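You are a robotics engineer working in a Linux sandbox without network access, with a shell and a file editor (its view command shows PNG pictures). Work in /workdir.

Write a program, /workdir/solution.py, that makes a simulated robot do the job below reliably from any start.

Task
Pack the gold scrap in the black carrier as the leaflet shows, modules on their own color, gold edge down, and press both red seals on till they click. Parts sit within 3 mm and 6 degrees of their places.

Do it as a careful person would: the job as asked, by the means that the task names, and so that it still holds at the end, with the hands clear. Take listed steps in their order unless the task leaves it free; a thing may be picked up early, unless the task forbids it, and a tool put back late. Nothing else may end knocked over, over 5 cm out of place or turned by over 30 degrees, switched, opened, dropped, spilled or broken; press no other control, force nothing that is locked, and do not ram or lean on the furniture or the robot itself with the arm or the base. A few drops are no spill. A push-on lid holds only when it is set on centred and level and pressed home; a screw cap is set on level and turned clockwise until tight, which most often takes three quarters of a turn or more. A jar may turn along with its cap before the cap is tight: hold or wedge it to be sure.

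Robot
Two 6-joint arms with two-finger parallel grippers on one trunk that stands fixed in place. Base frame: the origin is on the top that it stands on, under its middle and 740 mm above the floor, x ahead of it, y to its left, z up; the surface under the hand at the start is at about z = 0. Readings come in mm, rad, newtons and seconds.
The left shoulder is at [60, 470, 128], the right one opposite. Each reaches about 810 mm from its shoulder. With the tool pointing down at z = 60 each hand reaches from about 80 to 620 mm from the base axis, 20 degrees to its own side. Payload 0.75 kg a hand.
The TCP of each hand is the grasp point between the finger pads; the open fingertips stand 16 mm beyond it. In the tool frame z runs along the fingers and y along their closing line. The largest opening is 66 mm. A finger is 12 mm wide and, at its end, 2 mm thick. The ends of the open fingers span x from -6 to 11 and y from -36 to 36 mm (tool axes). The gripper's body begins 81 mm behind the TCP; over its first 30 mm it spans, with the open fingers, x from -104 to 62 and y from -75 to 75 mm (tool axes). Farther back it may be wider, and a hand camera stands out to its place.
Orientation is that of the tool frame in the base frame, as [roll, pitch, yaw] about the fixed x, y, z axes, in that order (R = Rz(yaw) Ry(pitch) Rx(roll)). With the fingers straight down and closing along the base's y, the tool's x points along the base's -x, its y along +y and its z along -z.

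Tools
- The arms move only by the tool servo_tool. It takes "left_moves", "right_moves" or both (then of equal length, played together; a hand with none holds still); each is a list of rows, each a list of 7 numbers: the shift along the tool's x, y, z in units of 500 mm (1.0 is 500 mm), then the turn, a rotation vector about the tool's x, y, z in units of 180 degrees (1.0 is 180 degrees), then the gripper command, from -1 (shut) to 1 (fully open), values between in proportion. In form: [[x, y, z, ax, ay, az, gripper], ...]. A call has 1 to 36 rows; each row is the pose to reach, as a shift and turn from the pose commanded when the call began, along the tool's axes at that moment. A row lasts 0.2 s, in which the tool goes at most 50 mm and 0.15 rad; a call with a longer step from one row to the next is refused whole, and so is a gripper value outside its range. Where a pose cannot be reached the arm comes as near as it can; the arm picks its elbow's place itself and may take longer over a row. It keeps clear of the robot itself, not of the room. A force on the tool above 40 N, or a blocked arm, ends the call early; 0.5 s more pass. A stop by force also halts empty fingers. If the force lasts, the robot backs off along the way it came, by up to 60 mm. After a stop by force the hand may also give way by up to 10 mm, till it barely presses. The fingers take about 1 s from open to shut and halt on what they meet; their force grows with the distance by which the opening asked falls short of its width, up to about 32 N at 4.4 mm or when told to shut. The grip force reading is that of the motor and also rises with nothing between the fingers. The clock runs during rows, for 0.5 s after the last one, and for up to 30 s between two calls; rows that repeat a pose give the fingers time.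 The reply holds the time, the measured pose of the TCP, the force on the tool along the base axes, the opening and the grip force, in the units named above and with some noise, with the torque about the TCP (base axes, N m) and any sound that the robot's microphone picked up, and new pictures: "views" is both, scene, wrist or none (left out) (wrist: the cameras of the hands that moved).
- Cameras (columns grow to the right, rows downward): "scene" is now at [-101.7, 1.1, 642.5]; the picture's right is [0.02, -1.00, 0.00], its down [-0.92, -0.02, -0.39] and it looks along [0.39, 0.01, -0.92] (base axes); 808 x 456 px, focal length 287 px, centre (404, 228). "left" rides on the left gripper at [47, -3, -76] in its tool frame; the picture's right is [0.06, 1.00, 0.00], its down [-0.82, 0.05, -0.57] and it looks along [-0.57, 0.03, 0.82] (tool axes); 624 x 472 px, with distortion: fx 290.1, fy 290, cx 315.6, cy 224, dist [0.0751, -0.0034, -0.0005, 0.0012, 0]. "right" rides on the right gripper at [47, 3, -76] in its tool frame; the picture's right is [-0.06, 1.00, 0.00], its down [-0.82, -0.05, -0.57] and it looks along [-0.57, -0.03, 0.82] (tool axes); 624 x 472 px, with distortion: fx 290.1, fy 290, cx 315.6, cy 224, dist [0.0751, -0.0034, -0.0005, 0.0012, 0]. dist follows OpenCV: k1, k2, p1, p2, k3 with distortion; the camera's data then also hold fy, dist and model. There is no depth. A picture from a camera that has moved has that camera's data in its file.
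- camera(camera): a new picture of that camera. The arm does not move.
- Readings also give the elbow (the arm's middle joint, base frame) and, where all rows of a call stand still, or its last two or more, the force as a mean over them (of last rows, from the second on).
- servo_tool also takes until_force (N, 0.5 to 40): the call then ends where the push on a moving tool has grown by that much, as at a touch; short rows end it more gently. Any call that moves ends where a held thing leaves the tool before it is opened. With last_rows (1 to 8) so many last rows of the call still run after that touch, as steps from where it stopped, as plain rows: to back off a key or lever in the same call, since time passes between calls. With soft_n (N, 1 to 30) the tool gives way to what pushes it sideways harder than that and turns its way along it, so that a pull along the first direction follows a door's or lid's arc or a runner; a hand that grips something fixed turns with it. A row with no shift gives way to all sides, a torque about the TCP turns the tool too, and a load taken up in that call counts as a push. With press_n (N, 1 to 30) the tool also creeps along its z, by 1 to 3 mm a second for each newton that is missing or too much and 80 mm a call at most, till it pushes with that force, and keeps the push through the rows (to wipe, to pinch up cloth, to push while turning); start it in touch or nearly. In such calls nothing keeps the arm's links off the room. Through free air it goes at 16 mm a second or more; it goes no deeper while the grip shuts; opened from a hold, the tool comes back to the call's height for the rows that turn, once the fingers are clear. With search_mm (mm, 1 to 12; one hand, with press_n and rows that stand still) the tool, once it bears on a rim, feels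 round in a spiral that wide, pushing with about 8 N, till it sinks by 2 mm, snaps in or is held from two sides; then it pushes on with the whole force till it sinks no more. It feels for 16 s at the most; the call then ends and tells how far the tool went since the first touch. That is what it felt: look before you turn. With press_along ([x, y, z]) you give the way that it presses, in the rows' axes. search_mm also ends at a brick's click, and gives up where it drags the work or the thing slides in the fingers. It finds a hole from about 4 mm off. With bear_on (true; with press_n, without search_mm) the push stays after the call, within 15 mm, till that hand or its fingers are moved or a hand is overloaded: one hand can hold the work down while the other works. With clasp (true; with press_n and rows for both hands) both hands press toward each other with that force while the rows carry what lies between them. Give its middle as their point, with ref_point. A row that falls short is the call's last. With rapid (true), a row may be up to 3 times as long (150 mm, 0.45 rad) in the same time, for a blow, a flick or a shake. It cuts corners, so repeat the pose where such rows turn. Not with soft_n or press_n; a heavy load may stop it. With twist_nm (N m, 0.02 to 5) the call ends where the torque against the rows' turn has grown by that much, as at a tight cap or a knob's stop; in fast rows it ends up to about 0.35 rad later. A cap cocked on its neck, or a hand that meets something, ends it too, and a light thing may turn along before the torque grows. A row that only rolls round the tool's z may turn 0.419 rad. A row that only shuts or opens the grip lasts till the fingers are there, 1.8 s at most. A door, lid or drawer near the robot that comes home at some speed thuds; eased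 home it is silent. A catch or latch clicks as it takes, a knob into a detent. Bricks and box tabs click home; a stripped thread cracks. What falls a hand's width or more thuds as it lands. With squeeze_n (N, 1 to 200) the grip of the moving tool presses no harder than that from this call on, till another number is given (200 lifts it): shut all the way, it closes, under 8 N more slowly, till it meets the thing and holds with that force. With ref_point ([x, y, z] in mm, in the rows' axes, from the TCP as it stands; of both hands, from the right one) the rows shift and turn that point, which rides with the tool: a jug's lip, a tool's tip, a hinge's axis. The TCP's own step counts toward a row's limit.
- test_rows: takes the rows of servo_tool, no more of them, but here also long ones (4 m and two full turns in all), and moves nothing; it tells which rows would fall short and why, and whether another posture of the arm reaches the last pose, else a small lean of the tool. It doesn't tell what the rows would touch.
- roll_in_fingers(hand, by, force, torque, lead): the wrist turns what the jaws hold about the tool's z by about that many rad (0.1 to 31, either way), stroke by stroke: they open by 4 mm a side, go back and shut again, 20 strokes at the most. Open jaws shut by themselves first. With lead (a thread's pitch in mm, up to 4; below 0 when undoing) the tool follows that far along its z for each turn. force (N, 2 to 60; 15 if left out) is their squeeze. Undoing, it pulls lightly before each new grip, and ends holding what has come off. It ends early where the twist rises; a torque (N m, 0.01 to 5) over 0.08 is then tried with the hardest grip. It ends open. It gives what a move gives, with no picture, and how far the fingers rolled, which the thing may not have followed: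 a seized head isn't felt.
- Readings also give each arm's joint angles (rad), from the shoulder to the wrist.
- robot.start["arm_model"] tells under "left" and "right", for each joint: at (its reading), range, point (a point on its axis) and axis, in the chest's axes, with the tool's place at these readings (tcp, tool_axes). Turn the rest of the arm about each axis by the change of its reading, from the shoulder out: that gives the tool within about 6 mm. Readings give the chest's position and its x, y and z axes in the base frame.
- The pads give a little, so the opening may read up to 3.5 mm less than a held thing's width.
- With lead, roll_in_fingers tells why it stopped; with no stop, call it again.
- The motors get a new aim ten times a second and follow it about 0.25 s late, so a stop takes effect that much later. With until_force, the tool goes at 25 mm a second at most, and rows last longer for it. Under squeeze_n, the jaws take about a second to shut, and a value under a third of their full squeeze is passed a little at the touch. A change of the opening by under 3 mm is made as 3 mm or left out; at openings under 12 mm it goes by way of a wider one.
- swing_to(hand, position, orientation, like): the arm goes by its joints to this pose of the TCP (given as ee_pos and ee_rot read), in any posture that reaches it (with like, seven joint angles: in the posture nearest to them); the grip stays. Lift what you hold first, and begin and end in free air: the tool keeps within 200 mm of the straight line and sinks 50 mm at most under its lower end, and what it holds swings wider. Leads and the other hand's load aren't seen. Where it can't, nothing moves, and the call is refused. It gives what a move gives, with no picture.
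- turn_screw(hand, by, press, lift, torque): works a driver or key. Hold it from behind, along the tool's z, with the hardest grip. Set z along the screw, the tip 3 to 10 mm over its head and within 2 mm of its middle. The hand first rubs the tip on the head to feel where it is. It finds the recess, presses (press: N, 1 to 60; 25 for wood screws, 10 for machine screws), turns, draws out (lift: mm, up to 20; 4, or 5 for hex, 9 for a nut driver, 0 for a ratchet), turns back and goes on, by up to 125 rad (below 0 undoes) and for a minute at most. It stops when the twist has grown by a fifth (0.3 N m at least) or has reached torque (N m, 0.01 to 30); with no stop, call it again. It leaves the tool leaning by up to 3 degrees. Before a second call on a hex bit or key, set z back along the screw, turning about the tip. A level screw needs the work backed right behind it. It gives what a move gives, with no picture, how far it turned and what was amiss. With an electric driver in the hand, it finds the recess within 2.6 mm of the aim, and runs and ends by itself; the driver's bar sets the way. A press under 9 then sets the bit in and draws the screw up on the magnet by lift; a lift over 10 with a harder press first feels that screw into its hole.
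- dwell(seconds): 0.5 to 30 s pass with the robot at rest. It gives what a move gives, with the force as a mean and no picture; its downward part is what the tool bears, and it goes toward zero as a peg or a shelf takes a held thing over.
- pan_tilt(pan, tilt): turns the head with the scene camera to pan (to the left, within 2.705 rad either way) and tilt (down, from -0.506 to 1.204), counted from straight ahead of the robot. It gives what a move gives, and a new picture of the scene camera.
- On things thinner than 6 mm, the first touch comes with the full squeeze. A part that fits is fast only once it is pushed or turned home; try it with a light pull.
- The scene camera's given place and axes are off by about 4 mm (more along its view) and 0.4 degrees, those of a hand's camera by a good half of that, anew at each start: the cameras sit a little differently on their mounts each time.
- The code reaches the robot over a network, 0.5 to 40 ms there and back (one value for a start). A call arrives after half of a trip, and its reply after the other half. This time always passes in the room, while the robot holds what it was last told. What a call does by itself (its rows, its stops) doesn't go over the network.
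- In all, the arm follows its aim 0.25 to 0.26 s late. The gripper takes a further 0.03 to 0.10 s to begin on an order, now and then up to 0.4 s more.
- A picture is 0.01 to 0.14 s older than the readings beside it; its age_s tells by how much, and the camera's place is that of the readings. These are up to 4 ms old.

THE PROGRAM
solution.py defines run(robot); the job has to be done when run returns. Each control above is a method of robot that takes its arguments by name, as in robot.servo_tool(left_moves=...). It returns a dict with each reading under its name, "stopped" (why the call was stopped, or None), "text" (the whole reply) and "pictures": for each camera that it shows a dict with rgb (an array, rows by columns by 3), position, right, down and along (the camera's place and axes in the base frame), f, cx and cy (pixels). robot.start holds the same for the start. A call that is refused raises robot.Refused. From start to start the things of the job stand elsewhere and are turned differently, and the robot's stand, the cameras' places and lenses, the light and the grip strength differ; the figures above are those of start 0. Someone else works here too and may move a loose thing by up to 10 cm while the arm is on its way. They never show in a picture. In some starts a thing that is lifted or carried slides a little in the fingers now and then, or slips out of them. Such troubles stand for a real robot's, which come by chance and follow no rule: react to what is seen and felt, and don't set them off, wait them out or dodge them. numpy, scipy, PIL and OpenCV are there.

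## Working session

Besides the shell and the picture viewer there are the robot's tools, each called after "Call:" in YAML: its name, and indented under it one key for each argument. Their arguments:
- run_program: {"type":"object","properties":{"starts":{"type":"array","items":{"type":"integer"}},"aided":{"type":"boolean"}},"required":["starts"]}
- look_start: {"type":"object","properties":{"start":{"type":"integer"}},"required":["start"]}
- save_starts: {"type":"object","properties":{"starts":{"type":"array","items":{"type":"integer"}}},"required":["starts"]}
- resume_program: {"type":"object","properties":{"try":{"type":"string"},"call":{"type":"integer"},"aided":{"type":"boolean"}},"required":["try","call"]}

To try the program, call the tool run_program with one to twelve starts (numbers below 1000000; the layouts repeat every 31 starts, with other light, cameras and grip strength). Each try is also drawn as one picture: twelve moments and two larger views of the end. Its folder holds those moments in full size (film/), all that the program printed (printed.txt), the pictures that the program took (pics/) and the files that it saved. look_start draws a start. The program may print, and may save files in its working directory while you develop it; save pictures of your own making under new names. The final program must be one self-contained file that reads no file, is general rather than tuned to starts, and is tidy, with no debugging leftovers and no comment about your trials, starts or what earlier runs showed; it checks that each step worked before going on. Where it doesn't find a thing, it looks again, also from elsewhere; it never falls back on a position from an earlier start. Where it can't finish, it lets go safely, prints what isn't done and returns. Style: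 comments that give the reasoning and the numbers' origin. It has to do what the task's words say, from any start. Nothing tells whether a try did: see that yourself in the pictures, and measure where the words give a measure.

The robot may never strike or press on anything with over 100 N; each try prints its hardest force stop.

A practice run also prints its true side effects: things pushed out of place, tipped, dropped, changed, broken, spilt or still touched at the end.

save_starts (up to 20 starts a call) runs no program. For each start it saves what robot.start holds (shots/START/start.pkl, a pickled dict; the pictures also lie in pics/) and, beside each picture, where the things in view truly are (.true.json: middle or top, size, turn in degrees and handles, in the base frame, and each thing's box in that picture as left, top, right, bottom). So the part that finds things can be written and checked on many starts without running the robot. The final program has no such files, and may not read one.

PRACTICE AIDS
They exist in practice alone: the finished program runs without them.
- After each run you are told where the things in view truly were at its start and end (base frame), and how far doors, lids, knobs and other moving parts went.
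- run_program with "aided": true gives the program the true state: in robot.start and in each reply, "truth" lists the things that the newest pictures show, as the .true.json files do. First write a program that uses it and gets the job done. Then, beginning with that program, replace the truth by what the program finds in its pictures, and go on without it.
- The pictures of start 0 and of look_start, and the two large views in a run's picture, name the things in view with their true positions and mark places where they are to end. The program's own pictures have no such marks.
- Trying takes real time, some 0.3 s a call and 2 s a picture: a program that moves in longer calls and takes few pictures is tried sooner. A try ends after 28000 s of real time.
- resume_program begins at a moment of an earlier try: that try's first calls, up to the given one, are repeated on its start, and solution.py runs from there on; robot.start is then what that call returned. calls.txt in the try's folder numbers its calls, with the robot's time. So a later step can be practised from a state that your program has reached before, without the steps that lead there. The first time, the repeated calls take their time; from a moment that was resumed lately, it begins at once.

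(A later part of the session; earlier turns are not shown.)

```bash
cd /workdir; cat dev/fit0.py; cat dev/vw.py; cat dev/car2.py; cat layouts.txt
```

```text
import numpy as np, cv2
from base import *
def app(T,P): return np.asarray(P,float)@T[:3,:3].T+T[:3,3]
def tw(x): return pose(Rot.from_rotvec(x[3:6]).as_matrix(),x[:3])
def campose(p):
    R=np.c_[p['right'],p['down'],p['along']]; u,_,v=np.linalg.svd(R); return pose(u@v,p['position'])
def proj(p,P):
    z=np.maximum(P[...,2],1); x=P[...,0]/z; y=P[...,1]/z
    k1,k2,p1,p2,_=p.get('dist',np.zeros(5)); r=np.minimum(x*x+y*y,6); s=1+k1*r+k2*r*r
    return np.stack([p['f']*(x*s+2*p1*x*y+p2*(r+2*x*x))+p['cx'],p.get('fy',p['f'])*(y*s+p1*(r+2*y*y)+2*p2*x*y)+p['cy']],-1)
def ray(p,uv):
    K=np.array([[p['f'],0,p['cx']],[0,p.get('fy',p['f']),p['cy']],[0,0,1]])
    xy=cv2.undistortPointsIter(np.array(uv,float).reshape(-1,1,2),K,np.array(p.get('dist',np.zeros(5))),None,None,(3,20,1e-6))[:,0]
    return np.c_[xy,np.ones(len(xy))]
def samp(im,uv):
    sh=uv.shape[:-1]; m=uv.reshape(-1,uv.shape[-2],2).astype(np.float32)
    return cv2.remap(im,m,None,cv2.INTER_LINEAR,borderMode=cv2.BORDER_REPLICATE).reshape(*sh,-1)
def measure(p,uv,n,W,rng,half=2):
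    """offset along n to the strongest fall of the feature; strength"""
    if 'f32' not in p: p['f32']=p['rgb'].astype(np.float32)
    s=np.arange(-rng-3,rng+3.01,0.5); t=np.c_[-n[:,1],n[:,0]]
    pr=0
    for a in range(-half,half+1):
        pr=pr+samp(p['f32'],uv[:,None]+s[None,:,None]*n[:,None]+a*t[:,None])
    pr/=2*half+1
    f=(pr*W[:,None]).sum(-1)
    from scipy.ndimage import gaussian_filter1d
    d=-gaussian_filter1d(f,1.8,axis=1,order=1)*2
    k=d[:,6:-6].argmax(1)+6; i=np.arange(len(k))
    a,b,c=d[i,k-1],d[i,k],d[i,k+1]
    ok=(b>=a)&(b>=c)
    return s[k]+0.5*np.clip(0.5*(a-c)/np.minimum(a-2*b+c,-1e-6),-1,1),b*ok
DARK=-np.ones(3)/3; LIGHT=-DARK; GREEN=np.array([-.5,1,-.5]); BLUE=np.array([-.8,-.2,1]); PURPLE=np.array([.7,-1,.3]); RED=np.array([1,-.7,-.3])
FING=np.array([[18.29,24.11,-34.79],[7.95,2.0,16.0],[7.95,-0.05,16.0],[-1.7,-0.1,16.0],[-28.52,7.43,-57.33]])
def free_mask(p,mount,w,grow=4):
    m=np.zeros(p['rgb'].shape[:2],np.uint8); Tc=inv(mount)
    for sg in (-1,1):
        P=np.vstack([np.linspace(FING[i],FING[i+1],12) for i in range(4)]); P[:,1]=(P[:,1]+w/2)*sg
        uv=proj(p,app(Tc,P))
        k=proj(p,app(Tc,np.array([[27,sg*(w/2+14),-44.],[27,sg*(w/2+45),-44.]])))
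        poly=np.vstack([[[312+sg*700,uv[0,1]]],uv,[[uv[-1,0],700],[312+sg*700,700]]])
        cv2.fillPoly(m,[np.round(poly).astype(np.int32)],1)
        cv2.fillPoly(m,[np.round(np.array([k[0],k[1],[312+sg*700,k[1,1]],[312+sg*700,700],[k[0,0],700]])).astype(np.int32)],1)
    return cv2.dilate(m,np.ones((2*grow+1,)*2,np.uint8))==0
class Edges:
    def __init__(s): s.P=[];s.T=[];s.O=[];s.W=[];s.G=[]; s.n=0
    def line(s,a,b,out,w,step=3,trim=1.5,n=None):
        a=np.array(a,float); b=np.array(b,float); L=np.linalg.norm(b-a); n=n or max(2,int(round(L/step)))
        t=(b-a)/L; s.P.append(a+np.linspace(trim,L-trim,n)[:,None]*t); s.T.append(np.tile(t,(n,1))); s.O.append(np.tile(out,(n,1))); s.W.append(np.tile(w,(n,1))); s.G.append(np.full(n,s.n)); s.n+=1
    def rect(s,cx,cy,z,hx,hy,w,nx=None,ny=None,**k):
        for sg in (-1,1):
            s.line([cx+sg*hx,cy-hy,z],[cx+sg*hx,cy+hy,z],[sg,0,0],w,n=ny,**k)
            s.line([cx-hx,cy+sg*hy,z],[cx+hx,cy+sg*hy,z],[0,sg,0],w,n=nx,**k)
    def outline(s,c,h,eye,w,ns=None,**k):
        c=np.array(c,float); h=np.array(h,float); e=eye-c; I=np.eye(3)
        for ax in range(3):
            i,j=(ax+1)%3,(ax+2)%3
            for si in (-1,1):
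                for sj in (-1,1):
                    if (si*e[i]>h[i])!=(sj*e[j]>h[j]) and h[ax]>2.5:
                        m=c+si*h[i]*I[i]+sj*h[j]*I[j]
                        s.line(m-h[ax]*I[ax],m+h[ax]*I[ax],si*I[i]+sj*I[j],w,n=None if ns is None else ns[ax],**k)
    def arr(s): return [np.concatenate(a).astype(float) for a in (s.P,s.T,s.O,s.W,s.G)]
def look(p,Tco,E,rng,free=None,minst=2.0):
    P,T,O,W,G=E; Pc=app(Tco,P); uv=proj(p,Pc); t=proj(p,app(Tco,P+.1*T))-uv; t/=np.linalg.norm(t,axis=1)[:,None]+1e-9
    n=np.c_[t[:,1],-t[:,0]]; n*=np.sign(((proj(p,app(Tco,P+.1*O))-uv)*n).sum(1))[:,None]
    H,Wd=p['rgb'].shape[:2]
    off,st=measure(p,uv,n,W,rng); q=uv+off[:,None]*n
    vis=(Pc[:,2]>20)&(uv[:,0]>4)&(uv[:,0]<Wd-5)&(uv[:,1]>4)&(uv[:,1]<H-5)
    if free is not None:
        for a in (uv,q):
            i=np.clip(np.round(a).astype(int),0,[Wd-1,H-1]); vis&=free[i[:,1],i[:,0]]
    return vis&(st>minst),q,n,st,vis
def fitpose(p,Tco,model,rngs,free,sig=(8,8,8,.06,.06,.06)):
    x=np.zeros(6)
    for rng in rngs:
        T=tw(x)@Tco; E=model(inv(T)[:3,3]); ok,q,n,st,vis=look(p,T,E,rng,free)
        f=lambda x:((proj(p,app(tw(x)@Tco,E[0][ok]))-q[ok])*n[ok]).sum(1)
        for it in range(3):
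            r=f(x); J=np.stack([(f(x+1e-5*e)-r)/1e-5 for e in np.eye(6)],1); w=1/(1+(r/(rng/(2+2*it)))**2)**2/(rng*.7)**2
            Pi=np.diag(1/np.array(sig)**2); x=x-np.linalg.solve(J.T@(J*w[:,None])+Pi,J.T@(w*r)+Pi@x)
    r=f(x)
    return tw(x)@Tco,(abs(r)<1).sum(),vis.sum(),np.median(abs(r))
def rectify(p,Tco,z,x0,x1,y0,y1,k):
    X,Y=np.meshgrid(np.arange(x0,x1,1/k),np.arange(y0,y1,1/k)); uv=proj(p,app(Tco,np.stack([X,Y,0*X+z],-1)))
    return cv2.remap(p['rgb'],uv.astype(np.float32),None,cv2.INTER_CUBIC)
def draw(im,p,Tco,P,k=1,col=(0,255,255)):
    for u in proj(p,app(Tco,P)):
        if abs(u).max()<3000: cv2.circle(im,tuple(int(round((a+.5)*k-.5)) for a in u),0 if k<2 else 1,col,-1)
    return im
def bundle(views,model,g,names,rngs=(3,2,2),gsig=3.,verbose=True):
    """views: list of [pic,Tco,free]; model(eye,g)->E with a sample count that does not depend on g"""
    g=dict(g); g0=dict(g)
    for rng in rngs:
        M=[]
        for v in views:
            eye=inv(v[1])[:3,3]; E=model(eye,g); ok,q,n,st,vis=look(v[0],v[1],E,rng,v[2])
            dP=[]
            for k in names:
                h=dict(g); h[k]+=1e-3; dP.append((model(eye,h)[0]-E[0])[ok]/1e-3)
            M.append([E[0][ok],q[ok],n[ok],np.array(dP)])
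        K=len(names)
        for it in range(4):
            H=np.zeros((K+6*len(views),)*2); b=np.zeros(len(H)); allr=[]
            for i,(v,(P,q,n,dP)) in enumerate(zip(views,M)):
                f=lambda T,P:((proj(v[0],app(T,P))-q)*n).sum(1)
                r=f(v[1],P); J=np.stack([(f(v[1],P+1e-4*d)-r)/1e-4 for d in dP]+[(f(tw(1e-5*e)@v[1],P)-r)/1e-5 for e in np.eye(6)],1)
                w=1/(1+(r/(rng/(2+it)))**2)**2/.5**2; ix=np.r_[:K,K+6*i:K+6*i+6]
                H[np.ix_(ix,ix)]+=J.T@(J*w[:,None]); b[ix]+=J.T@(w*r); allr.append(r)
            H+=np.diag(np.r_[np.full(K,1/gsig**2),np.tile([.01]*3+[100]*3,len(views))]); b[:K]+=np.array([g[k]-g0[k] for k in names])/gsig**2
            d=-np.linalg.solve(H,b)
            for k,x in zip(names,d): g[k]+=x
            for i,v in enumerate(views):
                v[1]=tw(d[K+6*i:K+6*i+6])@v[1]; M[i][0]=M[i][0]+np.tensordot(d[:K],M[i][3],1)
    if verbose:
        sd=np.sqrt(np.diag(np.linalg.inv(H)))
        print(' '.join(f'{k}={g[k]:.2f}({s:.2f})' for k,s in zip(names,sd))); print('median r',[round(float(np.median(abs(r))),2) for r in allr])
    return g
import cv2,numpy as np,pickle
def gam(im,g=0.65): return (255*(im/255.)**g).astype('uint8')
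def bgr(pic,g=0.65): return gam(np.ascontiguousarray(pic['rgb'][:,:,::-1]),g)
def grid(ims,n=3):
    ims=list(ims)
    h=max(i.shape[0] for i in ims); w=max(i.shape[1] for i in ims)
    ims=[cv2.copyMakeBorder(i,0,h-i.shape[0],0,w-i.shape[1],0) for i in ims]
    while len(ims)%n: ims.append(ims[0]*0)
    return np.vstack([np.hstack(ims[i:i+n]) for i in range(0,len(ims),n)])
def ticks(im,u0,v0,k,step=20):
    im=im.copy()
    for u in range(int(np.ceil(u0/step))*step,int(u0+im.shape[1]/k),step):
        x=int((u-u0+.5)*k); cv2.line(im,(x,0),(x,6),(0,255,255)); cv2.putText(im,str(u),(x-10,17),0,0.35,(0,255,255))
    for v in range(int(np.ceil(v0/step))*step,int(v0+im.shape[0]/k),step):
        y=int((v-v0+.5)*k); cv2.line(im,(0,y),(6,y),(0,255,255)); cv2.putText(im,str(v),(8,y+4),0,0.35,(0,255,255))
    return im
def zoom(im,u0,v0,u1,v1,k,step=20): return ticks(cv2.resize(im[v0:v1,u0:u1],None,fx=k,fy=k,interpolation=cv2.INTER_CUBIC),u0,v0,k,step)
def load(run): return {l['name']:l for l in pickle.load(open(f'/workdir/runs/{run}/log.pkl','rb'))}
import sys; sys.path.insert(0,'/workdir/dev')
from fit0 import *; from vw import *
D=load('004_start8'); MT=pickle.load(open('/workdir/dev/mounts.pkl','rb'))
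C=pose(Rz(np.radians(-102)),[197,30,0])
g=dict(hx=167.7,hy=83.7,top=6.8,bot=-.3,zs=8,x0=-99.75,pitch=20,sw=6.05,sl=50,px=48.25,py=38,pz=13.4,ph=18.5,sx=99.2,sy=38,sz=13.4,sh=11.5)
OFF=dict(left=np.array([-16,5,0,40,-11,-10])/1e3,right=np.array([-4,-11,16,38,-24,46])/1e3)
def tool(l,OFF=OFF):
    sh=np.array([60,470. if l['cam']=='left' else -470.,128]); return fk(sh,ik(sh,l['M'])+OFF[l['cam']])
def outl(eye):
    E=Edges(); E.outline([0,0,4],[168,84,4],eye,DARK,step=5); return E.arr()
def model(eye,g=g):
    E=Edges(); E.outline([0,0,(g['top']+g['bot'])/2],[g['hx'],g['hy'],(g['top']-g['bot'])/2],eye,DARK,ns=(60,30,2),trim=4)
    for i in range(6): E.rect(g['x0']+i*g['pitch'],0,g['zs'],g['sw'],g['sl'],GREEN if i<3 else BLUE,nx=3,ny=25,trim=2.5)
    for s in (-1,1):
        E.rect(g['px'],s*g['py'],g['pz'],g['ph'],g['ph'],PURPLE,nx=10,ny=10,trim=3)
        E.rect(g['sx'],s*g['sy'],g['sz'],g['sh'],g['sh'],LIGHT,nx=7,ny=7,trim=3)
    return E.arr()
if __name__=='__main__':
    views=[];N=[]
    for n,l in D.items():
        if n[:2] not in ('cl','cr'): continue
        p=l['pic']; m=MT[8,l['cam']]; fr=free_mask(p,m,l['w'])
        T=inv(tool(l)@m)@C
        T,a,b,r=fitpose(p,T,model,(8,5,3,2),fr); print(n,a,b,round(r,2),end='; ')
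        if a>0.6*b: views.append([p,T,fr]); N.append(n)
    print()
    g=bundle(views,model,g,[k for k in g if k not in ('hx','zs')])
    g['pitch']=20
    g=bundle(views,model,g,[k for k in g if k not in ('pitch','zs')])
    pickle.dump((g,dict(zip(N,[v[1] for v in views]))),open('/workdir/dev/car.pkl','wb'))
    for n,v in zip(N,views):
        l=D[n]; Tt=C@inv(v[1])@inv(MT[8,l['cam']]); M=l['M']; sh=np.array([60,470. if l['cam']=='left' else -470.,128])
        print(n,(Tt-M)[:3,3].round(1),np.degrees(rv(Tt@inv(M))).round(2),((ik(sh,Tt)-ik(sh,M))*1000).round(0),ik(sh,M).round(2))
--- 0
   shipping carrier [336.0, 168.0, 52.0] (310,-80,26|-90)
   memory module [4.0, 133.0, 30.0] (285,-435,23|-90) (285,-409,23|-90) (285,-383,23|-90) (285,-357,23|-90) (285,-331,23|-90) (285,-305,23|-90)
   large ceramic chip [49.0, 49.0, 8.0] (430,-415,20|-90) (434,-272,20|-92)
   small ceramic chip [35.0, 35.0, 8.0] (432,-473,20|-91) (429,-336,20|-79)
   keeper bar [140.0, 16.0, 16.0] (470,-26,8|-88)
   carrier lid [332.0, 158.0, 74.0] (213,278,37|-171)
   press seal [18.0, 18.0, 17.0] (198,-75,9|100) (181,93,9|-101)
   packing leaflet [420.0, 193.0, 265.0] (603,-30,133|-92)
--- 1
   shipping carrier [336.0, 168.0, 52.0] (165,169,26|171)
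   memory module [4.0, 133.0, 30.0] (235,-185,23|-90) (235,-159,23|-90) (235,-133,23|-90) (235,-107,23|-90) (235,-81,23|-90) (235,-55,23|-90)
   large ceramic chip [49.0, 49.0, 8.0] (380,-165,20|-90) (382,-27,20|-90)
   small ceramic chip [35.0, 35.0, 8.0] (384,-228,20|-82) (378,-100,20|-86)
   keeper bar [140.0, 16.0, 16.0] (383,200,8|-90)
   carrier lid [332.0, 158.0, 74.0] (384,552,37|-26)
   press seal [18.0, 18.0, 17.0] (275,8,9|-83) (379,84,9|77)
   packing leaflet [420.0, 193.0, 265.0] (569,170,133|-90)
--- 2
   shipping carrier [336.0, 168.0, 52.0] (293,-64,26|-88)
   memory module [4.0, 133.0, 30.0] (285,-435,23|-90) (285,-409,23|-90) (285,-383,23|-90) (285,-357,23|-90) (285,-331,23|-90) (285,-305,23|-90)
   large ceramic chip [49.0, 49.0, 8.0] (430,-415,20|-90) (435,-265,20|-94)
   small ceramic chip [35.0, 35.0, 8.0] (426,-474,20|-85) (418,-343,20|-94)
   keeper bar [140.0, 16.0, 16.0] (466,64,8|-69)
   carrier lid [332.0, 158.0, 74.0] (401,325,37|136)
   press seal [18.0, 18.0, 17.0] (410,-163,9|-84) (439,-107,9|-34)
   packing leaflet [420.0, 193.0, 265.0] (619,-80,133|-90)
--- 3
   shipping carrier [336.0, 168.0, 52.0] (284,-33,26|-97)
   memory module [4.0, 133.0, 30.0] (285,-385,23|-90) (285,-359,23|-90) (285,-333,23|-90) (285,-307,23|-90) (285,-281,23|-90) (285,-255,23|-90)
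   large ceramic chip [49.0, 49.0, 8.0] (430,-365,20|-90) (430,-220,20|-90)
   small ceramic chip [35.0, 35.0, 8.0] (430,-430,20|-90) (433,-291,20|-90)
   keeper bar [140.0, 16.0, 16.0] (426,82,8|-87)
   carrier lid [332.0, 158.0, 74.0] (419,274,37|-1)
   press seal [18.0, 18.0, 17.0] (436,-55,9|45) (474,131,9|68)
   packing leaflet [420.0, 193.0, 265.0] (614,-87,133|-93)
--- 4
   shipping carrier [336.0, 168.0, 52.0] (204,29,26|-89)
   memory module [4.0, 133.0, 30.0] (185,-335,23|-90) (185,-309,23|-90) (185,-283,23|-90) (185,-257,23|-90) (185,-231,23|-90) (185,-205,23|-90)
   large ceramic chip [49.0, 49.0, 8.0] (330,-315,20|-90) (330,-170,20|-90)
   small ceramic chip [35.0, 35.0, 8.0] (331,-378,20|-78) (335,-245,20|-107)
   keeper bar [140.0, 16.0, 16.0] (357,54,8|-75)
   carrier lid [332.0, 158.0, 74.0] (381,409,37|90)
   press seal [18.0, 18.0, 17.0] (275,-316,9|166) (53,-140,9|151)
   packing leaflet [420.0, 193.0, 265.0] (502,-41,133|-88)
--- 5
   shipping carrier [336.0, 168.0, 52.0] (182,106,26|-85)
   memory module [4.0, 133.0, 30.0] (285,-235,23|-90) (285,-209,23|-90) (285,-183,23|-90) (285,-157,23|-90) (285,-131,23|-90) (285,-105,23|-90)
   large ceramic chip [49.0, 49.0, 8.0] (431,-213,20|-86) (430,-70,20|-90)
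   small ceramic chip [35.0, 35.0, 8.0] (425,-278,20|-79) (425,-149,20|-84)
   keeper bar [140.0, 16.0, 16.0] (417,198,8|-65)
   carrier lid [332.0, 158.0, 74.0] (412,425,37|-1)
   press seal [18.0, 18.0, 17.0] (485,8,9|-45) (452,67,9|-155)
   packing leaflet [420.0, 193.0, 265.0] (613,101,133|-89)
--- 6
   shipping carrier [336.0, 168.0, 52.0] (183,189,26|-15)
   memory module [4.0, 133.0, 30.0] (235,-185,23|-90) (235,-159,23|-90) (235,-133,23|-90) (235,-107,23|-90) (235,-81,23|-90) (235,-55,23|-90)
   large ceramic chip [49.0, 49.0, 8.0] (380,-165,20|-90) (380,-18,20|-96)
   small ceramic chip [35.0, 35.0, 8.0] (380,-230,20|-90) (371,-99,20|-86)
   keeper bar [140.0, 16.0, 16.0] (404,274,8|-97)
   carrier lid [332.0, 158.0, 74.0] (298,570,37|97)
   press seal [18.0, 18.0, 17.0] (551,-114,9|-55) (393,164,9|89)
   packing leaflet [420.0, 193.0, 265.0] (569,170,133|-90)
--- 7
   shipping carrier [336.0, 168.0, 52.0] (232,19,26|98)
   memory module [4.0, 133.0, 30.0] (285,-335,23|-90) (285,-309,23|-90) (285,-283,23|-90) (285,-257,23|-90) (285,-231,23|-90) (285,-205,23|-90)
   large ceramic chip [49.0, 49.0, 8.0] (430,-314,20|-87) (430,-170,20|-90)
   small ceramic chip [35.0, 35.0, 8.0] (425,-385,20|-95) (432,-227,17|-96)
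   keeper bar [140.0, 16.0, 16.0] (417,117,8|77)
   carrier lid [332.0, 158.0, 74.0] (328,314,37|-174)
   press seal [18.0, 18.0, 17.0] (368,-91,9|87) (372,-7,9|89)
   packing leaflet [420.0, 193.0, 265.0] (619,20,133|-90)
--- 8
   shipping carrier [336.0, 168.0, 52.0] (197,30,26|-102)
   memory module [4.0, 133.0, 30.0] (285,-335,23|-90) (285,-309,23|-90) (285,-283,23|-90) (285,-257,23|-90) (285,-231,23|-90) (285,-205,23|-90)
   large ceramic chip [49.0, 49.0, 8.0] (425,-312,20|-92) (435,-172,20|-94)
   small ceramic chip [35.0, 35.0, 8.0] (436,-383,20|-78) (430,-245,20|-90)
   keeper bar [140.0, 16.0, 16.0] (379,119,8|-76)
   carrier lid [332.0, 158.0, 74.0] (330,382,37|-169)
   press seal [18.0, 18.0, 17.0] (633,-241,9|-82) (451,4,9|-109)
   packing leaflet [420.0, 193.0, 265.0] (619,20,133|-90)
--- 9
   shipping carrier [336.0, 168.0, 52.0] (299,-55,26|-93)
   memory module [4.0, 133.0, 30.0] (285,-435,23|-90) (285,-409,23|-90) (285,-383,23|-90) (285,-357,23|-90) (285,-331,23|-90) (285,-305,23|-90)
   large ceramic chip [49.0, 49.0, 8.0] (431,-417,20|-87) (427,-270,20|-92)
   small ceramic chip [35.0, 35.0, 8.0] (430,-480,20|-90) (427,-350,20|-90)
   keeper bar [140.0, 16.0, 16.0] (429,34,8|90)
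   carrier lid [332.0, 158.0, 74.0] (259,339,37|87)
   press seal [18.0, 18.0, 17.0] (527,-319,9|-13) (436,-189,9|-29)
   packing leaflet [420.0, 193.0, 265.0] (588,-44,133|-84)
--- 10
   shipping carrier [336.0, 168.0, 52.0] (290,16,26|-92)
   memory module [4.0, 133.0, 30.0] (285,-335,23|-90) (285,-309,23|-90) (285,-283,23|-90) (285,-257,23|-90) (285,-231,23|-90) (285,-205,23|-90)
   large ceramic chip [49.0, 49.0, 8.0] (429,-320,20|-83) (429,-173,20|-96)
   small ceramic chip [35.0, 35.0, 8.0] (430,-380,20|-90) (430,-245,20|-90)
   keeper bar [140.0, 16.0, 16.0] (456,108,8|-88)
   carrier lid [332.0, 158.0, 74.0] (348,428,37|23)
   press seal [18.0, 18.0, 17.0] (584,-292,9|-10) (479,-18,9|-62)
   packing leaflet [420.0, 193.0, 265.0] (610,-23,133|-91)
--- 11
   shipping carrier [336.0, 168.0, 52.0] (278,-66,26|-96)
   memory module [4.0, 133.0, 30.0] (285,-435,23|-90) (285,-409,23|-90) (285,-383,23|-90) (285,-357,23|-90) (285,-331,23|-90) (285,-305,23|-90)
   large ceramic chip [49.0, 49.0, 8.0] (430,-415,20|-90) (430,-270,20|-90)
   small ceramic chip [35.0, 35.0, 8.0] (423,-475,20|-100) (430,-345,20|-90)
   keeper bar [140.0, 16.0, 16.0] (412,-42,8|98)
   carrier lid [332.0, 158.0, 74.0] (305,256,37|17)
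   press seal [18.0, 18.0, 17.0] (345,-274,9|-71) (498,-212,9|29)
   hank of wire [94.0, 60.0, 14.0] (671,-469,6|-43)
--- 12
   shipping carrier [336.0, 168.0, 52.0] (236,-30,26|76)
   memory module [4.0, 133.0, 30.0] (285,-385,23|-90) (285,-359,23|-90) (285,-333,23|-90) (285,-307,23|-90) (285,-281,23|-90) (285,-255,23|-90)
   large ceramic chip [49.0, 49.0, 8.0] (427,-356,20|-87) (426,-223,20|-92)
   small ceramic chip [35.0, 35.0, 8.0] (432,-418,20|-91) (430,-295,20|-90)
   keeper bar [140.0, 16.0, 16.0] (454,143,8|109)
   carrier lid [332.0, 158.0, 74.0] (311,350,37|-96)
   press seal [18.0, 18.0, 17.0] (591,-315,9|127) (476,-15,9|79)
   packing leaflet [420.0, 193.0, 265.0] (612,-35,133|-91)
--- 13
   shipping carrier [336.0, 168.0, 52.0] (211,-60,26|-89)
   memory module [4.0, 133.0, 30.0] (285,-435,23|-90) (285,-409,23|-90) (285,-383,23|-90) (285,-357,23|-90) (285,-331,23|-90) (285,-305,23|-90)
   large ceramic chip [49.0, 49.0, 8.0] (431,-413,20|-95) (430,-270,20|-90)
   small ceramic chip [35.0, 35.0, 8.0] (430,-482,20|-89) (426,-347,20|-94)
   keeper bar [140.0, 16.0, 16.0] (394,-127,8|52)
   carrier lid [332.0, 158.0, 74.0] (312,280,37|1)
   press seal [18.0, 18.0, 17.0] (579,-326,9|-114) (331,3,9|-110)
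--- 14
   shipping carrier [336.0, 168.0, 52.0] (274,46,26|-88)
   memory module [4.0, 133.0, 30.0] (285,-285,23|-90) (285,-259,23|-90) (285,-233,23|-90) (285,-207,23|-90) (285,-181,23|-90) (285,-155,23|-90)
   large ceramic chip [49.0, 49.0, 8.0] (430,-265,20|-90) (423,-119,20|-90)
   small ceramic chip [35.0, 35.0, 8.0] (430,-330,20|-90) (431,-205,20|-95)
   keeper bar [140.0, 16.0, 16.0] (422,136,8|-108)
   carrier lid [332.0, 158.0, 74.0] (296,419,37|-98)
   press seal [18.0, 18.0, 17.0] (481,-59,9|84) (462,-8,9|154)
   packing leaflet [420.0, 193.0, 265.0] (627,57,133|-90)
--- 15
   shipping carrier [336.0, 168.0, 52.0] (265,-73,26|81)
   memory module [4.0, 133.0, 30.0] (285,-435,23|-90) (285,-409,23|-90) (285,-383,23|-90) (285,-357,23|-90) (285,-331,23|-90) (285,-305,23|-90)
   large ceramic chip [49.0, 49.0, 8.0] (430,-415,20|-90) (430,-270,20|-90)
   small ceramic chip [35.0, 35.0, 8.0] (430,-480,20|-90) (430,-345,20|-90)
   keeper bar [140.0, 16.0, 16.0] (411,-36,8|79)
   carrier lid [332.0, 158.0, 74.0] (196,276,37|-175)
   press seal [18.0, 18.0, 17.0] (474,-131,9|68) (477,-35,9|-117)
   packing leaflet [420.0, 193.0, 265.0] (619,-80,133|-90)
--- 16
   shipping carrier [336.0, 168.0, 52.0] (246,-75,26|-111)
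   memory module [4.0, 133.0, 30.0] (292,-436,23|-90) (285,-409,23|-90) (285,-383,23|-90) (285,-357,23|-90) (285,-331,23|-90) (285,-305,23|-90)
   large ceramic chip [49.0, 49.0, 8.0] (430,-415,20|-90) (432,-266,20|-86)
   small ceramic chip [35.0, 35.0, 8.0] (430,-480,20|-90) (421,-347,20|-91)
   keeper bar [140.0, 16.0, 16.0] (440,11,8|-87)
   carrier lid [332.0, 158.0, 74.0] (285,278,37|154)
   press seal [18.0, 18.0, 17.0] (504,-353,9|-148) (458,-153,9|129)
   packing leaflet [420.0, 193.0, 265.0] (616,-79,133|-91)
--- 17
   shipping carrier [336.0, 168.0, 52.0] (313,-57,26|-93)
   memory module [4.0, 133.0, 30.0] (285,-435,23|-90) (285,-409,23|-90) (285,-383,23|-90) (285,-357,23|-90) (285,-331,23|-90) (285,-305,23|-90)
   large ceramic chip [49.0, 49.0, 8.0] (433,-406,20|-84) (423,-280,20|-90)
   small ceramic chip [35.0, 35.0, 8.0] (438,-483,20|-94) (430,-345,20|-90)
   keeper bar [140.0, 16.0, 16.0] (450,-14,8|-76)
   carrier lid [332.0, 158.0, 74.0] (293,283,37|-18)
   press seal [18.0, 18.0, 17.0] (492,-271,9|-141) (472,-141,9|78)
   packing leaflet [420.0, 193.0, 265.0] (619,-53,133|-90)
--- 18
   shipping carrier [336.0, 168.0, 52.0] (278,-67,26|-91)
   memory module [4.0, 133.0, 30.0] (285,-435,23|-90) (285,-409,23|-90) (285,-383,23|-90) (285,-357,23|-90) (285,-331,23|-90) (285,-305,23|-90)
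   large ceramic chip [49.0, 49.0, 8.0] (430,-415,20|-90) (430,-270,20|-90)
   small ceramic chip [35.0, 35.0, 8.0] (431,-474,20|-91) (415,-347,19|-90)
   keeper bar [140.0, 16.0, 16.0] (449,1,8|-76)
   carrier lid [332.0, 158.0, 74.0] (285,243,37|-4)
   press seal [18.0, 18.0, 17.0] (515,-393,9|152) (398,-144,9|-24)
   packing leaflet [420.0, 193.0, 265.0] (622,-105,133|-90)
--- 19
   shipping carrier [336.0, 168.0, 52.0] (246,79,26|-88)
   memory module [4.0, 133.0, 30.0] (234,-285,23|-90) (235,-259,23|-90) (235,-233,23|-90) (235,-207,23|-90) (235,-181,23|-90) (235,-155,23|-90)
   large ceramic chip [49.0, 49.0, 8.0] (377,-269,20|-90) (385,-113,20|-95)
   small ceramic chip [35.0, 35.0, 8.0] (374,-328,20|-86) (370,-197,20|-87)
   keeper bar [140.0, 16.0, 16.0] (405,180,8|-90)
   carrier lid [332.0, 158.0, 74.0] (290,449,37|73)
   press seal [18.0, 18.0, 17.0] (370,-22,9|-9) (373,45,9|164)
   packing leaflet [420.0, 193.0, 265.0] (535,1,133|-92)
--- 20
   shipping carrier [336.0, 168.0, 52.0] (299,91,26|-88)
   memory module [4.0, 133.0, 30.0] (285,-285,23|-90) (285,-259,23|-90) (285,-233,23|-90) (285,-207,23|-90) (285,-181,23|-90) (285,-155,23|-90)
   large ceramic chip [49.0, 49.0, 8.0] (425,-256,20|-91) (430,-120,20|-90)
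   small ceramic chip [35.0, 35.0, 8.0] (424,-333,20|-83) (426,-180,19|-86)
   keeper bar [140.0, 16.0, 16.0] (453,194,8|-75)
   carrier lid [332.0, 158.0, 74.0] (345,484,37|-14)
   press seal [18.0, 18.0, 17.0] (174,-105,9|-14) (472,-46,9|-34)
   packing leaflet [420.0, 193.0, 265.0] (616,65,133|-91)
--- 21
   shipping carrier [336.0, 168.0, 52.0] (173,23,26|-79)
   memory module [4.0, 133.0, 30.0] (285,-335,23|-90) (285,-309,23|-90) (285,-283,23|-90) (285,-257,23|-90) (285,-231,23|-90) (285,-205,23|-90)
   large ceramic chip [49.0, 49.0, 8.0] (433,-319,20|-95) (430,-170,20|-90)
   small ceramic chip [35.0, 35.0, 8.0] (445,-384,19|-91) (430,-260,19|-84)
   keeper bar [140.0, 16.0, 16.0] (372,158,8|-47)
   carrier lid [332.0, 158.0, 74.0] (333,337,37|177)
   press seal [18.0, 18.0, 17.0] (490,-103,9|-155) (452,22,9|140)
   packing leaflet [420.0, 193.0, 265.0] (619,20,133|-90)
--- 22
   shipping carrier [336.0, 168.0, 52.0] (214,31,26|-111)
   memory module [4.0, 133.0, 30.0] (285,-335,23|-90) (285,-309,23|-90) (285,-283,23|-90) (285,-257,23|-90) (285,-231,23|-90) (285,-205,23|-90)
   large ceramic chip [49.0, 49.0, 8.0] (430,-315,20|-90) (431,-180,20|-95)
   small ceramic chip [35.0, 35.0, 8.0] (423,-382,20|-76) (419,-243,20|-87)
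   keeper bar [140.0, 16.0, 16.0] (463,14,8|-95)
   carrier lid [332.0, 158.0, 74.0] (433,411,37|-168)
   press seal [18.0, 18.0, 17.0] (385,-93,9|10) (483,-91,9|179)
   packing leaflet [420.0, 193.0, 265.0] (619,-32,133|-92)
--- 23
   shipping carrier [336.0, 168.0, 52.0] (270,-62,26|-94)
   memory module [4.0, 133.0, 30.0] (285,-435,23|-90) (285,-409,23|-90) (285,-383,23|-90) (285,-357,23|-90) (285,-331,23|-90) (285,-305,23|-90)
   large ceramic chip [49.0, 49.0, 8.0] (429,-405,20|-93) (431,-263,20|-88)
   small ceramic chip [35.0, 35.0, 8.0] (442,-477,20|-86) (437,-343,20|-91)
   keeper bar [140.0, 16.0, 16.0] (459,-54,8|-119)
   carrier lid [332.0, 158.0, 74.0] (239,273,37|2)
   press seal [18.0, 18.0, 17.0] (470,-186,9|36) (420,96,9|66)
   hank of wire [94.0, 60.0, 14.0] (671,-469,6|-43)
--- 24
   shipping carrier [336.0, 168.0, 52.0] (251,88,26|-89)
   memory module [4.0, 133.0, 30.0] (235,-285,23|-90) (235,-259,23|-90) (235,-233,23|-90) (235,-207,23|-90) (235,-181,23|-90) (235,-155,23|-90)
   large ceramic chip [49.0, 49.0, 8.0] (383,-265,20|-93) (380,-120,20|-90)
   small ceramic chip [35.0, 35.0, 8.0] (380,-330,20|-90) (380,-195,20|-90)
   keeper bar [140.0, 16.0, 16.0] (404,146,8|115)
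   carrier lid [332.0, 158.0, 74.0] (323,402,37|-177)
   press seal [18.0, 18.0, 17.0] (442,-262,9|-87) (447,-187,9|143)
   packing leaflet [420.0, 193.0, 265.0] (559,88,133|-89)
--- 25
   shipping carrier [336.0, 168.0, 52.0] (282,-104,26|171)
   memory module [4.0, 133.0, 30.0] (285,-435,23|-90) (285,-409,23|-90) (285,-383,23|-90) (285,-357,23|-90) (285,-331,23|-90) (285,-305,23|-90)
   large ceramic chip [49.0, 49.0, 8.0] (431,-420,20|-93) (428,-278,20|-83)
   small ceramic chip [35.0, 35.0, 8.0] (420,-481,20|-95) (435,-363,17|-86)
   keeper bar [140.0, 16.0, 16.0] (225,72,8|-5)
   carrier lid [332.0, 158.0, 74.0] (226,269,37|-179)
   press seal [18.0, 18.0, 17.0] (504,-270,9|-147) (450,92,9|-78)
--- 26
   shipping carrier [336.0, 168.0, 52.0] (201,31,26|-92)
   memory module [4.0, 133.0, 30.0] (235,-285,23|-90) (235,-259,23|-90) (235,-233,23|-90) (235,-207,23|-90) (235,-181,23|-90) (235,-155,23|-90)
   large ceramic chip [49.0, 49.0, 8.0] (380,-265,20|-90) (378,-127,20|-89)
   small ceramic chip [35.0, 35.0, 8.0] (380,-330,20|-90) (377,-194,20|-97)
   keeper bar [140.0, 16.0, 16.0] (385,178,8|115)
   carrier lid [332.0, 158.0, 74.0] (327,402,37|-9)
   press seal [18.0, 18.0, 17.0] (485,-175,9|-20) (341,28,9|41)
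   packing leaflet [420.0, 193.0, 265.0] (569,70,133|-90)
--- 27
   shipping carrier [336.0, 168.0, 52.0] (292,64,26|-84)
   memory module [4.0, 133.0, 30.0] (285,-335,23|-90) (285,-309,23|-90) (285,-283,23|-90) (279,-256,23|-90) (285,-231,23|-90) (285,-205,23|-90)
   large ceramic chip [49.0, 49.0, 8.0] (431,-309,20|-86) (435,-178,20|-86)
   small ceramic chip [35.0, 35.0, 8.0] (428,-375,20|-90) (439,-242,20|-83)
   keeper bar [140.0, 16.0, 16.0] (433,-22,8|78)
   carrier lid [332.0, 158.0, 74.0] (358,390,37|172)
   press seal [18.0, 18.0, 17.0] (551,-344,9|-173) (496,25,9|120)
   packing leaflet [420.0, 193.0, 265.0] (624,8,133|-90)
--- 28
   shipping carrier [336.0, 168.0, 52.0] (305,-38,26|-89)
   memory module [4.0, 133.0, 30.0] (285,-385,23|-90) (285,-359,23|-90) (285,-333,23|-90) (285,-307,23|-90) (285,-281,23|-90) (285,-255,23|-90)
   large ceramic chip [49.0, 49.0, 8.0] (429,-357,20|-96) (434,-226,20|-96)
   small ceramic chip [35.0, 35.0, 8.0] (430,-430,20|-90) (430,-295,20|-90)
   keeper bar [140.0, 16.0, 16.0] (440,72,8|82)
   carrier lid [332.0, 158.0, 74.0] (325,278,37|-13)
   press seal [18.0, 18.0, 17.0] (447,-140,9|-31) (492,69,9|1)
   packing leaflet [420.0, 193.0, 265.0] (619,-30,133|-90)
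--- 29
   shipping carrier [336.0, 168.0, 52.0] (284,30,26|-90)
   memory module [4.0, 133.0, 30.0] (285,-335,23|-90) (285,-309,23|-90) (285,-283,23|-90) (285,-257,23|-90) (285,-231,23|-90) (285,-205,23|-90)
   large ceramic chip [49.0, 49.0, 8.0] (430,-315,20|-90) (428,-164,20|-95)
   small ceramic chip [35.0, 35.0, 8.0] (433,-377,20|-95) (424,-249,20|-78)
   keeper bar [140.0, 16.0, 16.0] (429,-3,8|-102)
   carrier lid [332.0, 158.0, 74.0] (374,400,37|175)
   press seal [18.0, 18.0, 17.0] (523,-247,9|20) (295,-170,9|-158)
   packing leaflet [420.0, 193.0, 265.0] (587,31,133|-87)
--- 30
   shipping carrier [336.0, 168.0, 52.0] (236,-42,26|-86)
   memory module [4.0, 133.0, 30.0] (235,-385,23|-90) (235,-359,23|-90) (235,-333,23|-90) (235,-307,23|-90) (235,-281,23|-90) (235,-255,23|-90)
   large ceramic chip [49.0, 49.0, 8.0] (383,-360,20|-84) (380,-220,20|-90)
   small ceramic chip [35.0, 35.0, 8.0] (377,-432,20|-84) (371,-299,20|-87)
   keeper bar [140.0, 16.0, 16.0] (392,119,8|84)
   carrier lid [332.0, 158.0, 74.0] (131,268,37|-179)
   press seal [18.0, 18.0, 17.0] (474,-360,9|-132) (380,5,9|114)
```

View /workdir/start0/pics/000_scene.png

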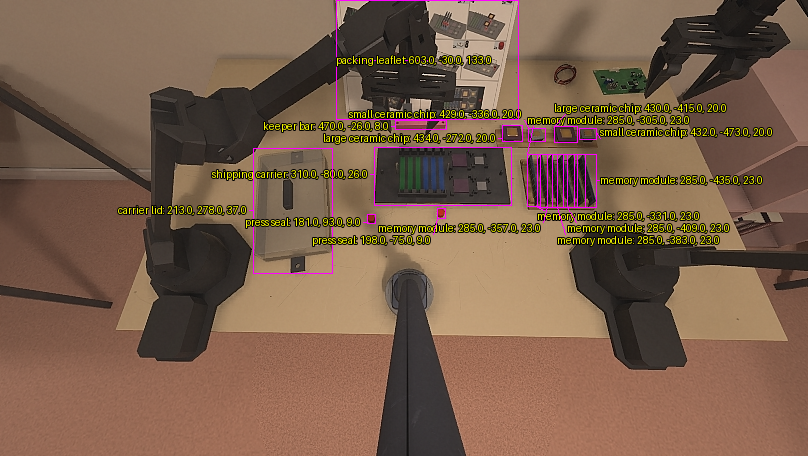

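```bash
cd /workdir; ls v; ls runs/004_start8 | head -20; cat dev/fing.py; cat dev/fr.py; cat solution.py | tail -30
```

```text
a.png
b.png
c.png
d.png
e2
m0.png
m1.png
m2.png
m3.png
calls.txt
film
film.png
log.pkl
pics
printed.txt
rec.pkl
solution.py
import sys; sys.path.insert(0,'/workdir/dev')
from fit0 import *; from vw import *
from scipy.optimize import least_squares
D=load('004_start8')
def mount(side):
    return pose(Rot.from_euler('xyz',[-35.05,0,86.55 if side=='left' else 93.38],degrees=True).as_matrix(),[47,-3 if side=='left' else 3,-75.3 if side=='left' else -76])
# average given mounts
S=[pickle.load(open(f'/workdir/shots/{s}/start.pkl','rb')) for s in range(31)]
G={}
for side in ('left','right'):
    Ms=[inv(pose(Rot.from_euler('xyz',d[side+'_ee_rot']).as_matrix(),d[side+'_ee_pos']))@campose(d[side] if side in d else d['pictures'][side]) for d in S]
    G[side]=Ms
    e=np.array([np.r_[M[:3,3],Rot.from_matrix(M[:3,:3]).as_euler('xyz',degrees=True)] for M in Ms]); print(side,e.mean(0),e.std(0))
obs=[] # cam id, pic, width
for s in range(31):
    for side in ('left','right'):
        d=S[s]; obs.append(((s,side),d[side] if side in d else d['pictures'][side],66.0))
for n,l in D.items():
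    if n[:2] in('gl','gr') and l['w']>5: obs.append(((8,l['cam']),l['pic'],l['w']))
M=G['right'][8]; p=D['gr1']['pic']
def back(uv,z): return app(M,ray(p,[uv])*z)[0]
A=back((211,163),96); B=back((218,189),100); O=back((0,220),50); I=back((114,471),52)
pts=np.array([O,A,A,B,B,I]); pts[:,1]=-pts[:,1]-33; print(pts)
ids=sorted(set(o[0] for o in obs)); 
def samples(pts,w,sg):
    P=[];T=[]
    for k,(n,a,b) in enumerate([(25,.15,.97),(6,.2,.8),(30,.03,.9)]):
        s=np.linspace(a,b,n)[:,None]; P.append(pts[2*k]*(1-s)+pts[2*k+1]*s); T.append(np.tile(pts[2*k+1]-pts[2*k],(n,1)))
    P=np.vstack(P); T=np.vstack(T); P[:,1]+=w/2; P[:,1]*=sg; T[:,1]*=sg
    return P,T/np.linalg.norm(T,axis=1)[:,None]
x=np.r_[pts.ravel(),np.zeros(6*len(ids))]; x0=x.copy()
def Tof(x,cid):
    k=ids.index(cid); d=x[18+6*k:24+6*k]; M=G[cid[1]][cid[0]]
    return inv(pose(M[:3,:3]@Rot.from_rotvec(d[3:]).as_matrix(),M[:3,3]+d[:3]))
from scipy.sparse import lil_matrix
for rng in (14,8,4,2,2):
    meas=[]
    for cid,p,w in obs:
        for sg in (-1,1):
            P,T=samples(x[:18].reshape(6,3),w,sg); Tc=Tof(x,cid)
            uv=proj(p,app(Tc,P)); t=proj(p,app(Tc,P+.1*T))-uv; t/=np.linalg.norm(t,axis=1)[:,None]
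            n=np.c_[t[:,1],-t[:,0]]*-sg
            off,st=measure(p,uv,n,np.tile(DARK,(len(n),1)),rng)
            ok=(st>6)&(uv[:,0]>5)&(uv[:,0]<618)&(uv[:,1]<466)
            if w<60: ok[:25]&=uv[:25,1]<200
            meas.append((cid,p,w,sg,ok,uv+off[:,None]*n,n))
    def res(x):
        r=[]
        for cid,p,w,sg,ok,q,n in meas:
            P,T=samples(x[:18].reshape(6,3),w,sg)
            r.append(((proj(p,app(Tof(x,cid),P))-q)*n).sum(1)[ok])
        return np.r_[np.concatenate(r),(x-x0)[:18]*np.array([.03,.03,100]*2+[100,.03,.03]*2+[.03,.03,100]*2),((x[18:].reshape(-1,6))/[2,2,2,.004,.004,.004]).ravel()*0.5]
    nr=len(res(x)); sp=lil_matrix((nr,len(x))); i=0
    for m in meas:
        k=ids.index(m[0]); c=m[4].sum(); sp[i:i+c,:18]=1; sp[i:i+c,18+6*k:24+6*k]=1; i+=c
    for j in range(len(x)): sp[i+j,j]=1
    from scipy.optimize._numdiff import approx_derivative
    for it in range(4):
        J=approx_derivative(res,x,method='2-point',sparsity=sp).tocsr(); r=res(x); wt=1/(1+(r/(rng/6))**2); wt[i:]=1
        JW=J.multiply(wt[:,None]).tocsr(); x=x-np.linalg.solve((J.T@JW).toarray(),JW.T@r)
    r=res(x)[:i]; print(rng,len(r),np.median(abs(r)),(abs(r)>1).mean())
print(x[:18].reshape(6,3))
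d=x[18:].reshape(-1,6).copy(); d[:,3:]=np.degrees(d[:,3:])
for side in ('left','right'):
    k=[i for i,c in enumerate(ids) if c[1]==side]; print(side,d[k].mean(0),d[k].std(0))
    tp=np.array([inv(Tof(x,ids[i]))[:3,3] for i in k]); print(tp.mean(0),tp.std(0))
pickle.dump({c:inv(Tof(x,c)) for c in ids},open('/workdir/dev/mounts.pkl','wb'))
ims=[]
for cid,p,w,sg,ok,q,n in meas[::2]:
    if cid[0]==8 and w<66.5 and len(ims)<4 and w in(33,8):
        im=bgr(p); k=4
        im=cv2.resize(im,None,fx=k,fy=k,interpolation=cv2.INTER_CUBIC)
        for sg in (-1,1):
            P,T=samples(x[:18].reshape(6,3),w,sg)
            for u in proj(p,app(Tof(x,cid),P)): cv2.circle(im,tuple(int(round((a+.5)*k-.5)) for a in u),1,(0,255,255),-1)
        ims.append(im[140*k:260*k,200*k:430*k])
cv2.imwrite('/workdir/v/a.png',grid(ims,2))
import sys; sys.path.insert(0,'/workdir/dev')
from base import *
from vw import grid
def plot(xy,lim,title):
    im=np.full((230,300,3),255,np.uint8)
    f=lambda x,y:(int(150+x/lim[0]*145),int(115-y/lim[1]*110))
    for k in range(-40,41,10): cv2.line(im,f(-lim[0],k),f(lim[0],k),(220,)*3); cv2.line(im,f(k,-lim[1]),f(k,lim[1]),(220,)*3)
    cv2.line(im,f(-lim[0],0),f(lim[0],0),(0,)*3); cv2.line(im,f(0,-lim[1]),f(0,lim[1]),(0,)*3)
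    for x,y,c in xy: cv2.circle(im,f(x,y),2,[(255,0,0),(0,0,255)][c],-1)
    cv2.putText(im,title,(3,12),0,.45,(0,100,0)); return im
R=pickle.load(open('/workdir/runs/006_start8/rec.pkl','rb'))
segs=[]
for r in R:
    sh=np.array([60,470. if r['side']=='left' else -470.,128]); q=np.array(r['q'])[[0,1,3,4,5,6]]
    if r['side']=='left': q=q*[-1,1,1,-1,1,-1]
    r['qr']=q; r['qc']=ik(sh,r['T']); r['qm']=ik(sh,r['M'])
    if r['tag']=='base': segs.append([])
    if r['tag'] in('base','dwell','still','rnd'): segs[-1].append(r)
print('ik-vs-joint',np.mean([r['qm']-r['qr'] for r in R],0)*1e3,np.std([r['qm']-r['qr'] for r in R],0)*1e3)
ims=[]
for s in segs:
    for r in s[:8]: print(r['tag'],r['t'],((r['qr']-r['qc'])*1e3).round(0),(r['M']-r['T'])[:3,3].round(1))
    for j in range(6):
        ims.append(plot([((b['qc'][j]-a['qr'][j])*1e3,(b['qc'][j]-b['qr'][j])*1e3,i%2) for i,(a,b) in enumerate(zip(s[7:],s[8:]))],(45,30),f"{s[0]['side']} {s[0]['T'][:3,3]} j{j}"))
cv2.imwrite('/workdir/v/a.png',grid(ims,6))
ims=[]
for s in segs:
    sh=np.array([60,470. if s[0]['side']=='left' else -470.,128])
    for r in s: r['tau']=-jac(sh,r['qm']).T@np.r_[np.array(r['F'])/1e3,r['Mo']]
    for j in range(6):
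        x=np.array([(b['qc'][j]-b['qm'][j])*1e3 for b in s]); y=np.array([b['tau'][j] for b in s]); c=np.polyfit(x,y,1)
        ims.append(plot([(a,b*[20,8,10,200,100,200][j],int(i<8)) for i,(a,b) in enumerate(zip(x,y))],(45,30),f"j{j} k={c[0]*1e3:.0f} res={np.std(y-np.polyval(c,x)):.3f}"))
cv2.imwrite('/workdir/v/a.png',grid(ims,6))
LOG=[]
def snap(robot,cam,name,arm=None):
    r=robot.camera(camera=cam)
    LOG.append(dict(name=name,cam=cam,pic=r['pictures'][cam],truth=r.get('truth'),M=None if arm is None else arm.meas(),w=None if arm is None else arm.last[arm.side+'_width']))
    return r
def dump():
    pickle.dump(LOG,open('log.pkl','wb')); pickle.dump(REC,open('rec.pkl','wb'))
def aim(at,dist,yaw,pitch):
    """tool pose whose camera looks at 'at' from dist, heading yaw, looking down by pitch"""
    R=Rz(yaw)@Ry(pitch-np.radians(55))@DOWN
    along=R@[-0.574,0,0.819]
    return pose(R,np.array(at)-along*dist-R@[47,0,-76])
def jac(sh,q):
    T=fk(sh,q); J=[]
    for e in np.eye(6):
        U=fk(sh,q+1e-6*e); J.append(np.r_[(U-T)[:3,3],rv(U@inv(T))]/1e-6)
    return np.array(J).T
def run(robot):
    R=Arm(robot,'right'); L=Arm(robot,'left'); L.swing(pose(DOWN,[330,400,200]))
    R.swing(pose(DOWN,[300,-450,220]))
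    A=R
    for base,hold,step in (([250,20,100],4,40),([250,20,100],12,40),([250,20,100],1,0.5),([300,-300,100],6,40)):
        rng=np.random.default_rng(0)
        A.go(pose(DOWN,base),tag='base',quiet=True)
        for i in range(7): A.go(tag='still',quiet=True)
        q0=ik(A.sh,A.T); d=np.zeros(6)
        for i in range(45):
            d=np.clip(d+rng.normal(size=6)*rng.choice([.003,.01,.02])*[.6,1,1,.7,.7,.7],-.04,.04)
            A.go(fk(A.sh,q0+d),tag='rnd',quiet=True,hold=hold,step=step)
    dump()
```

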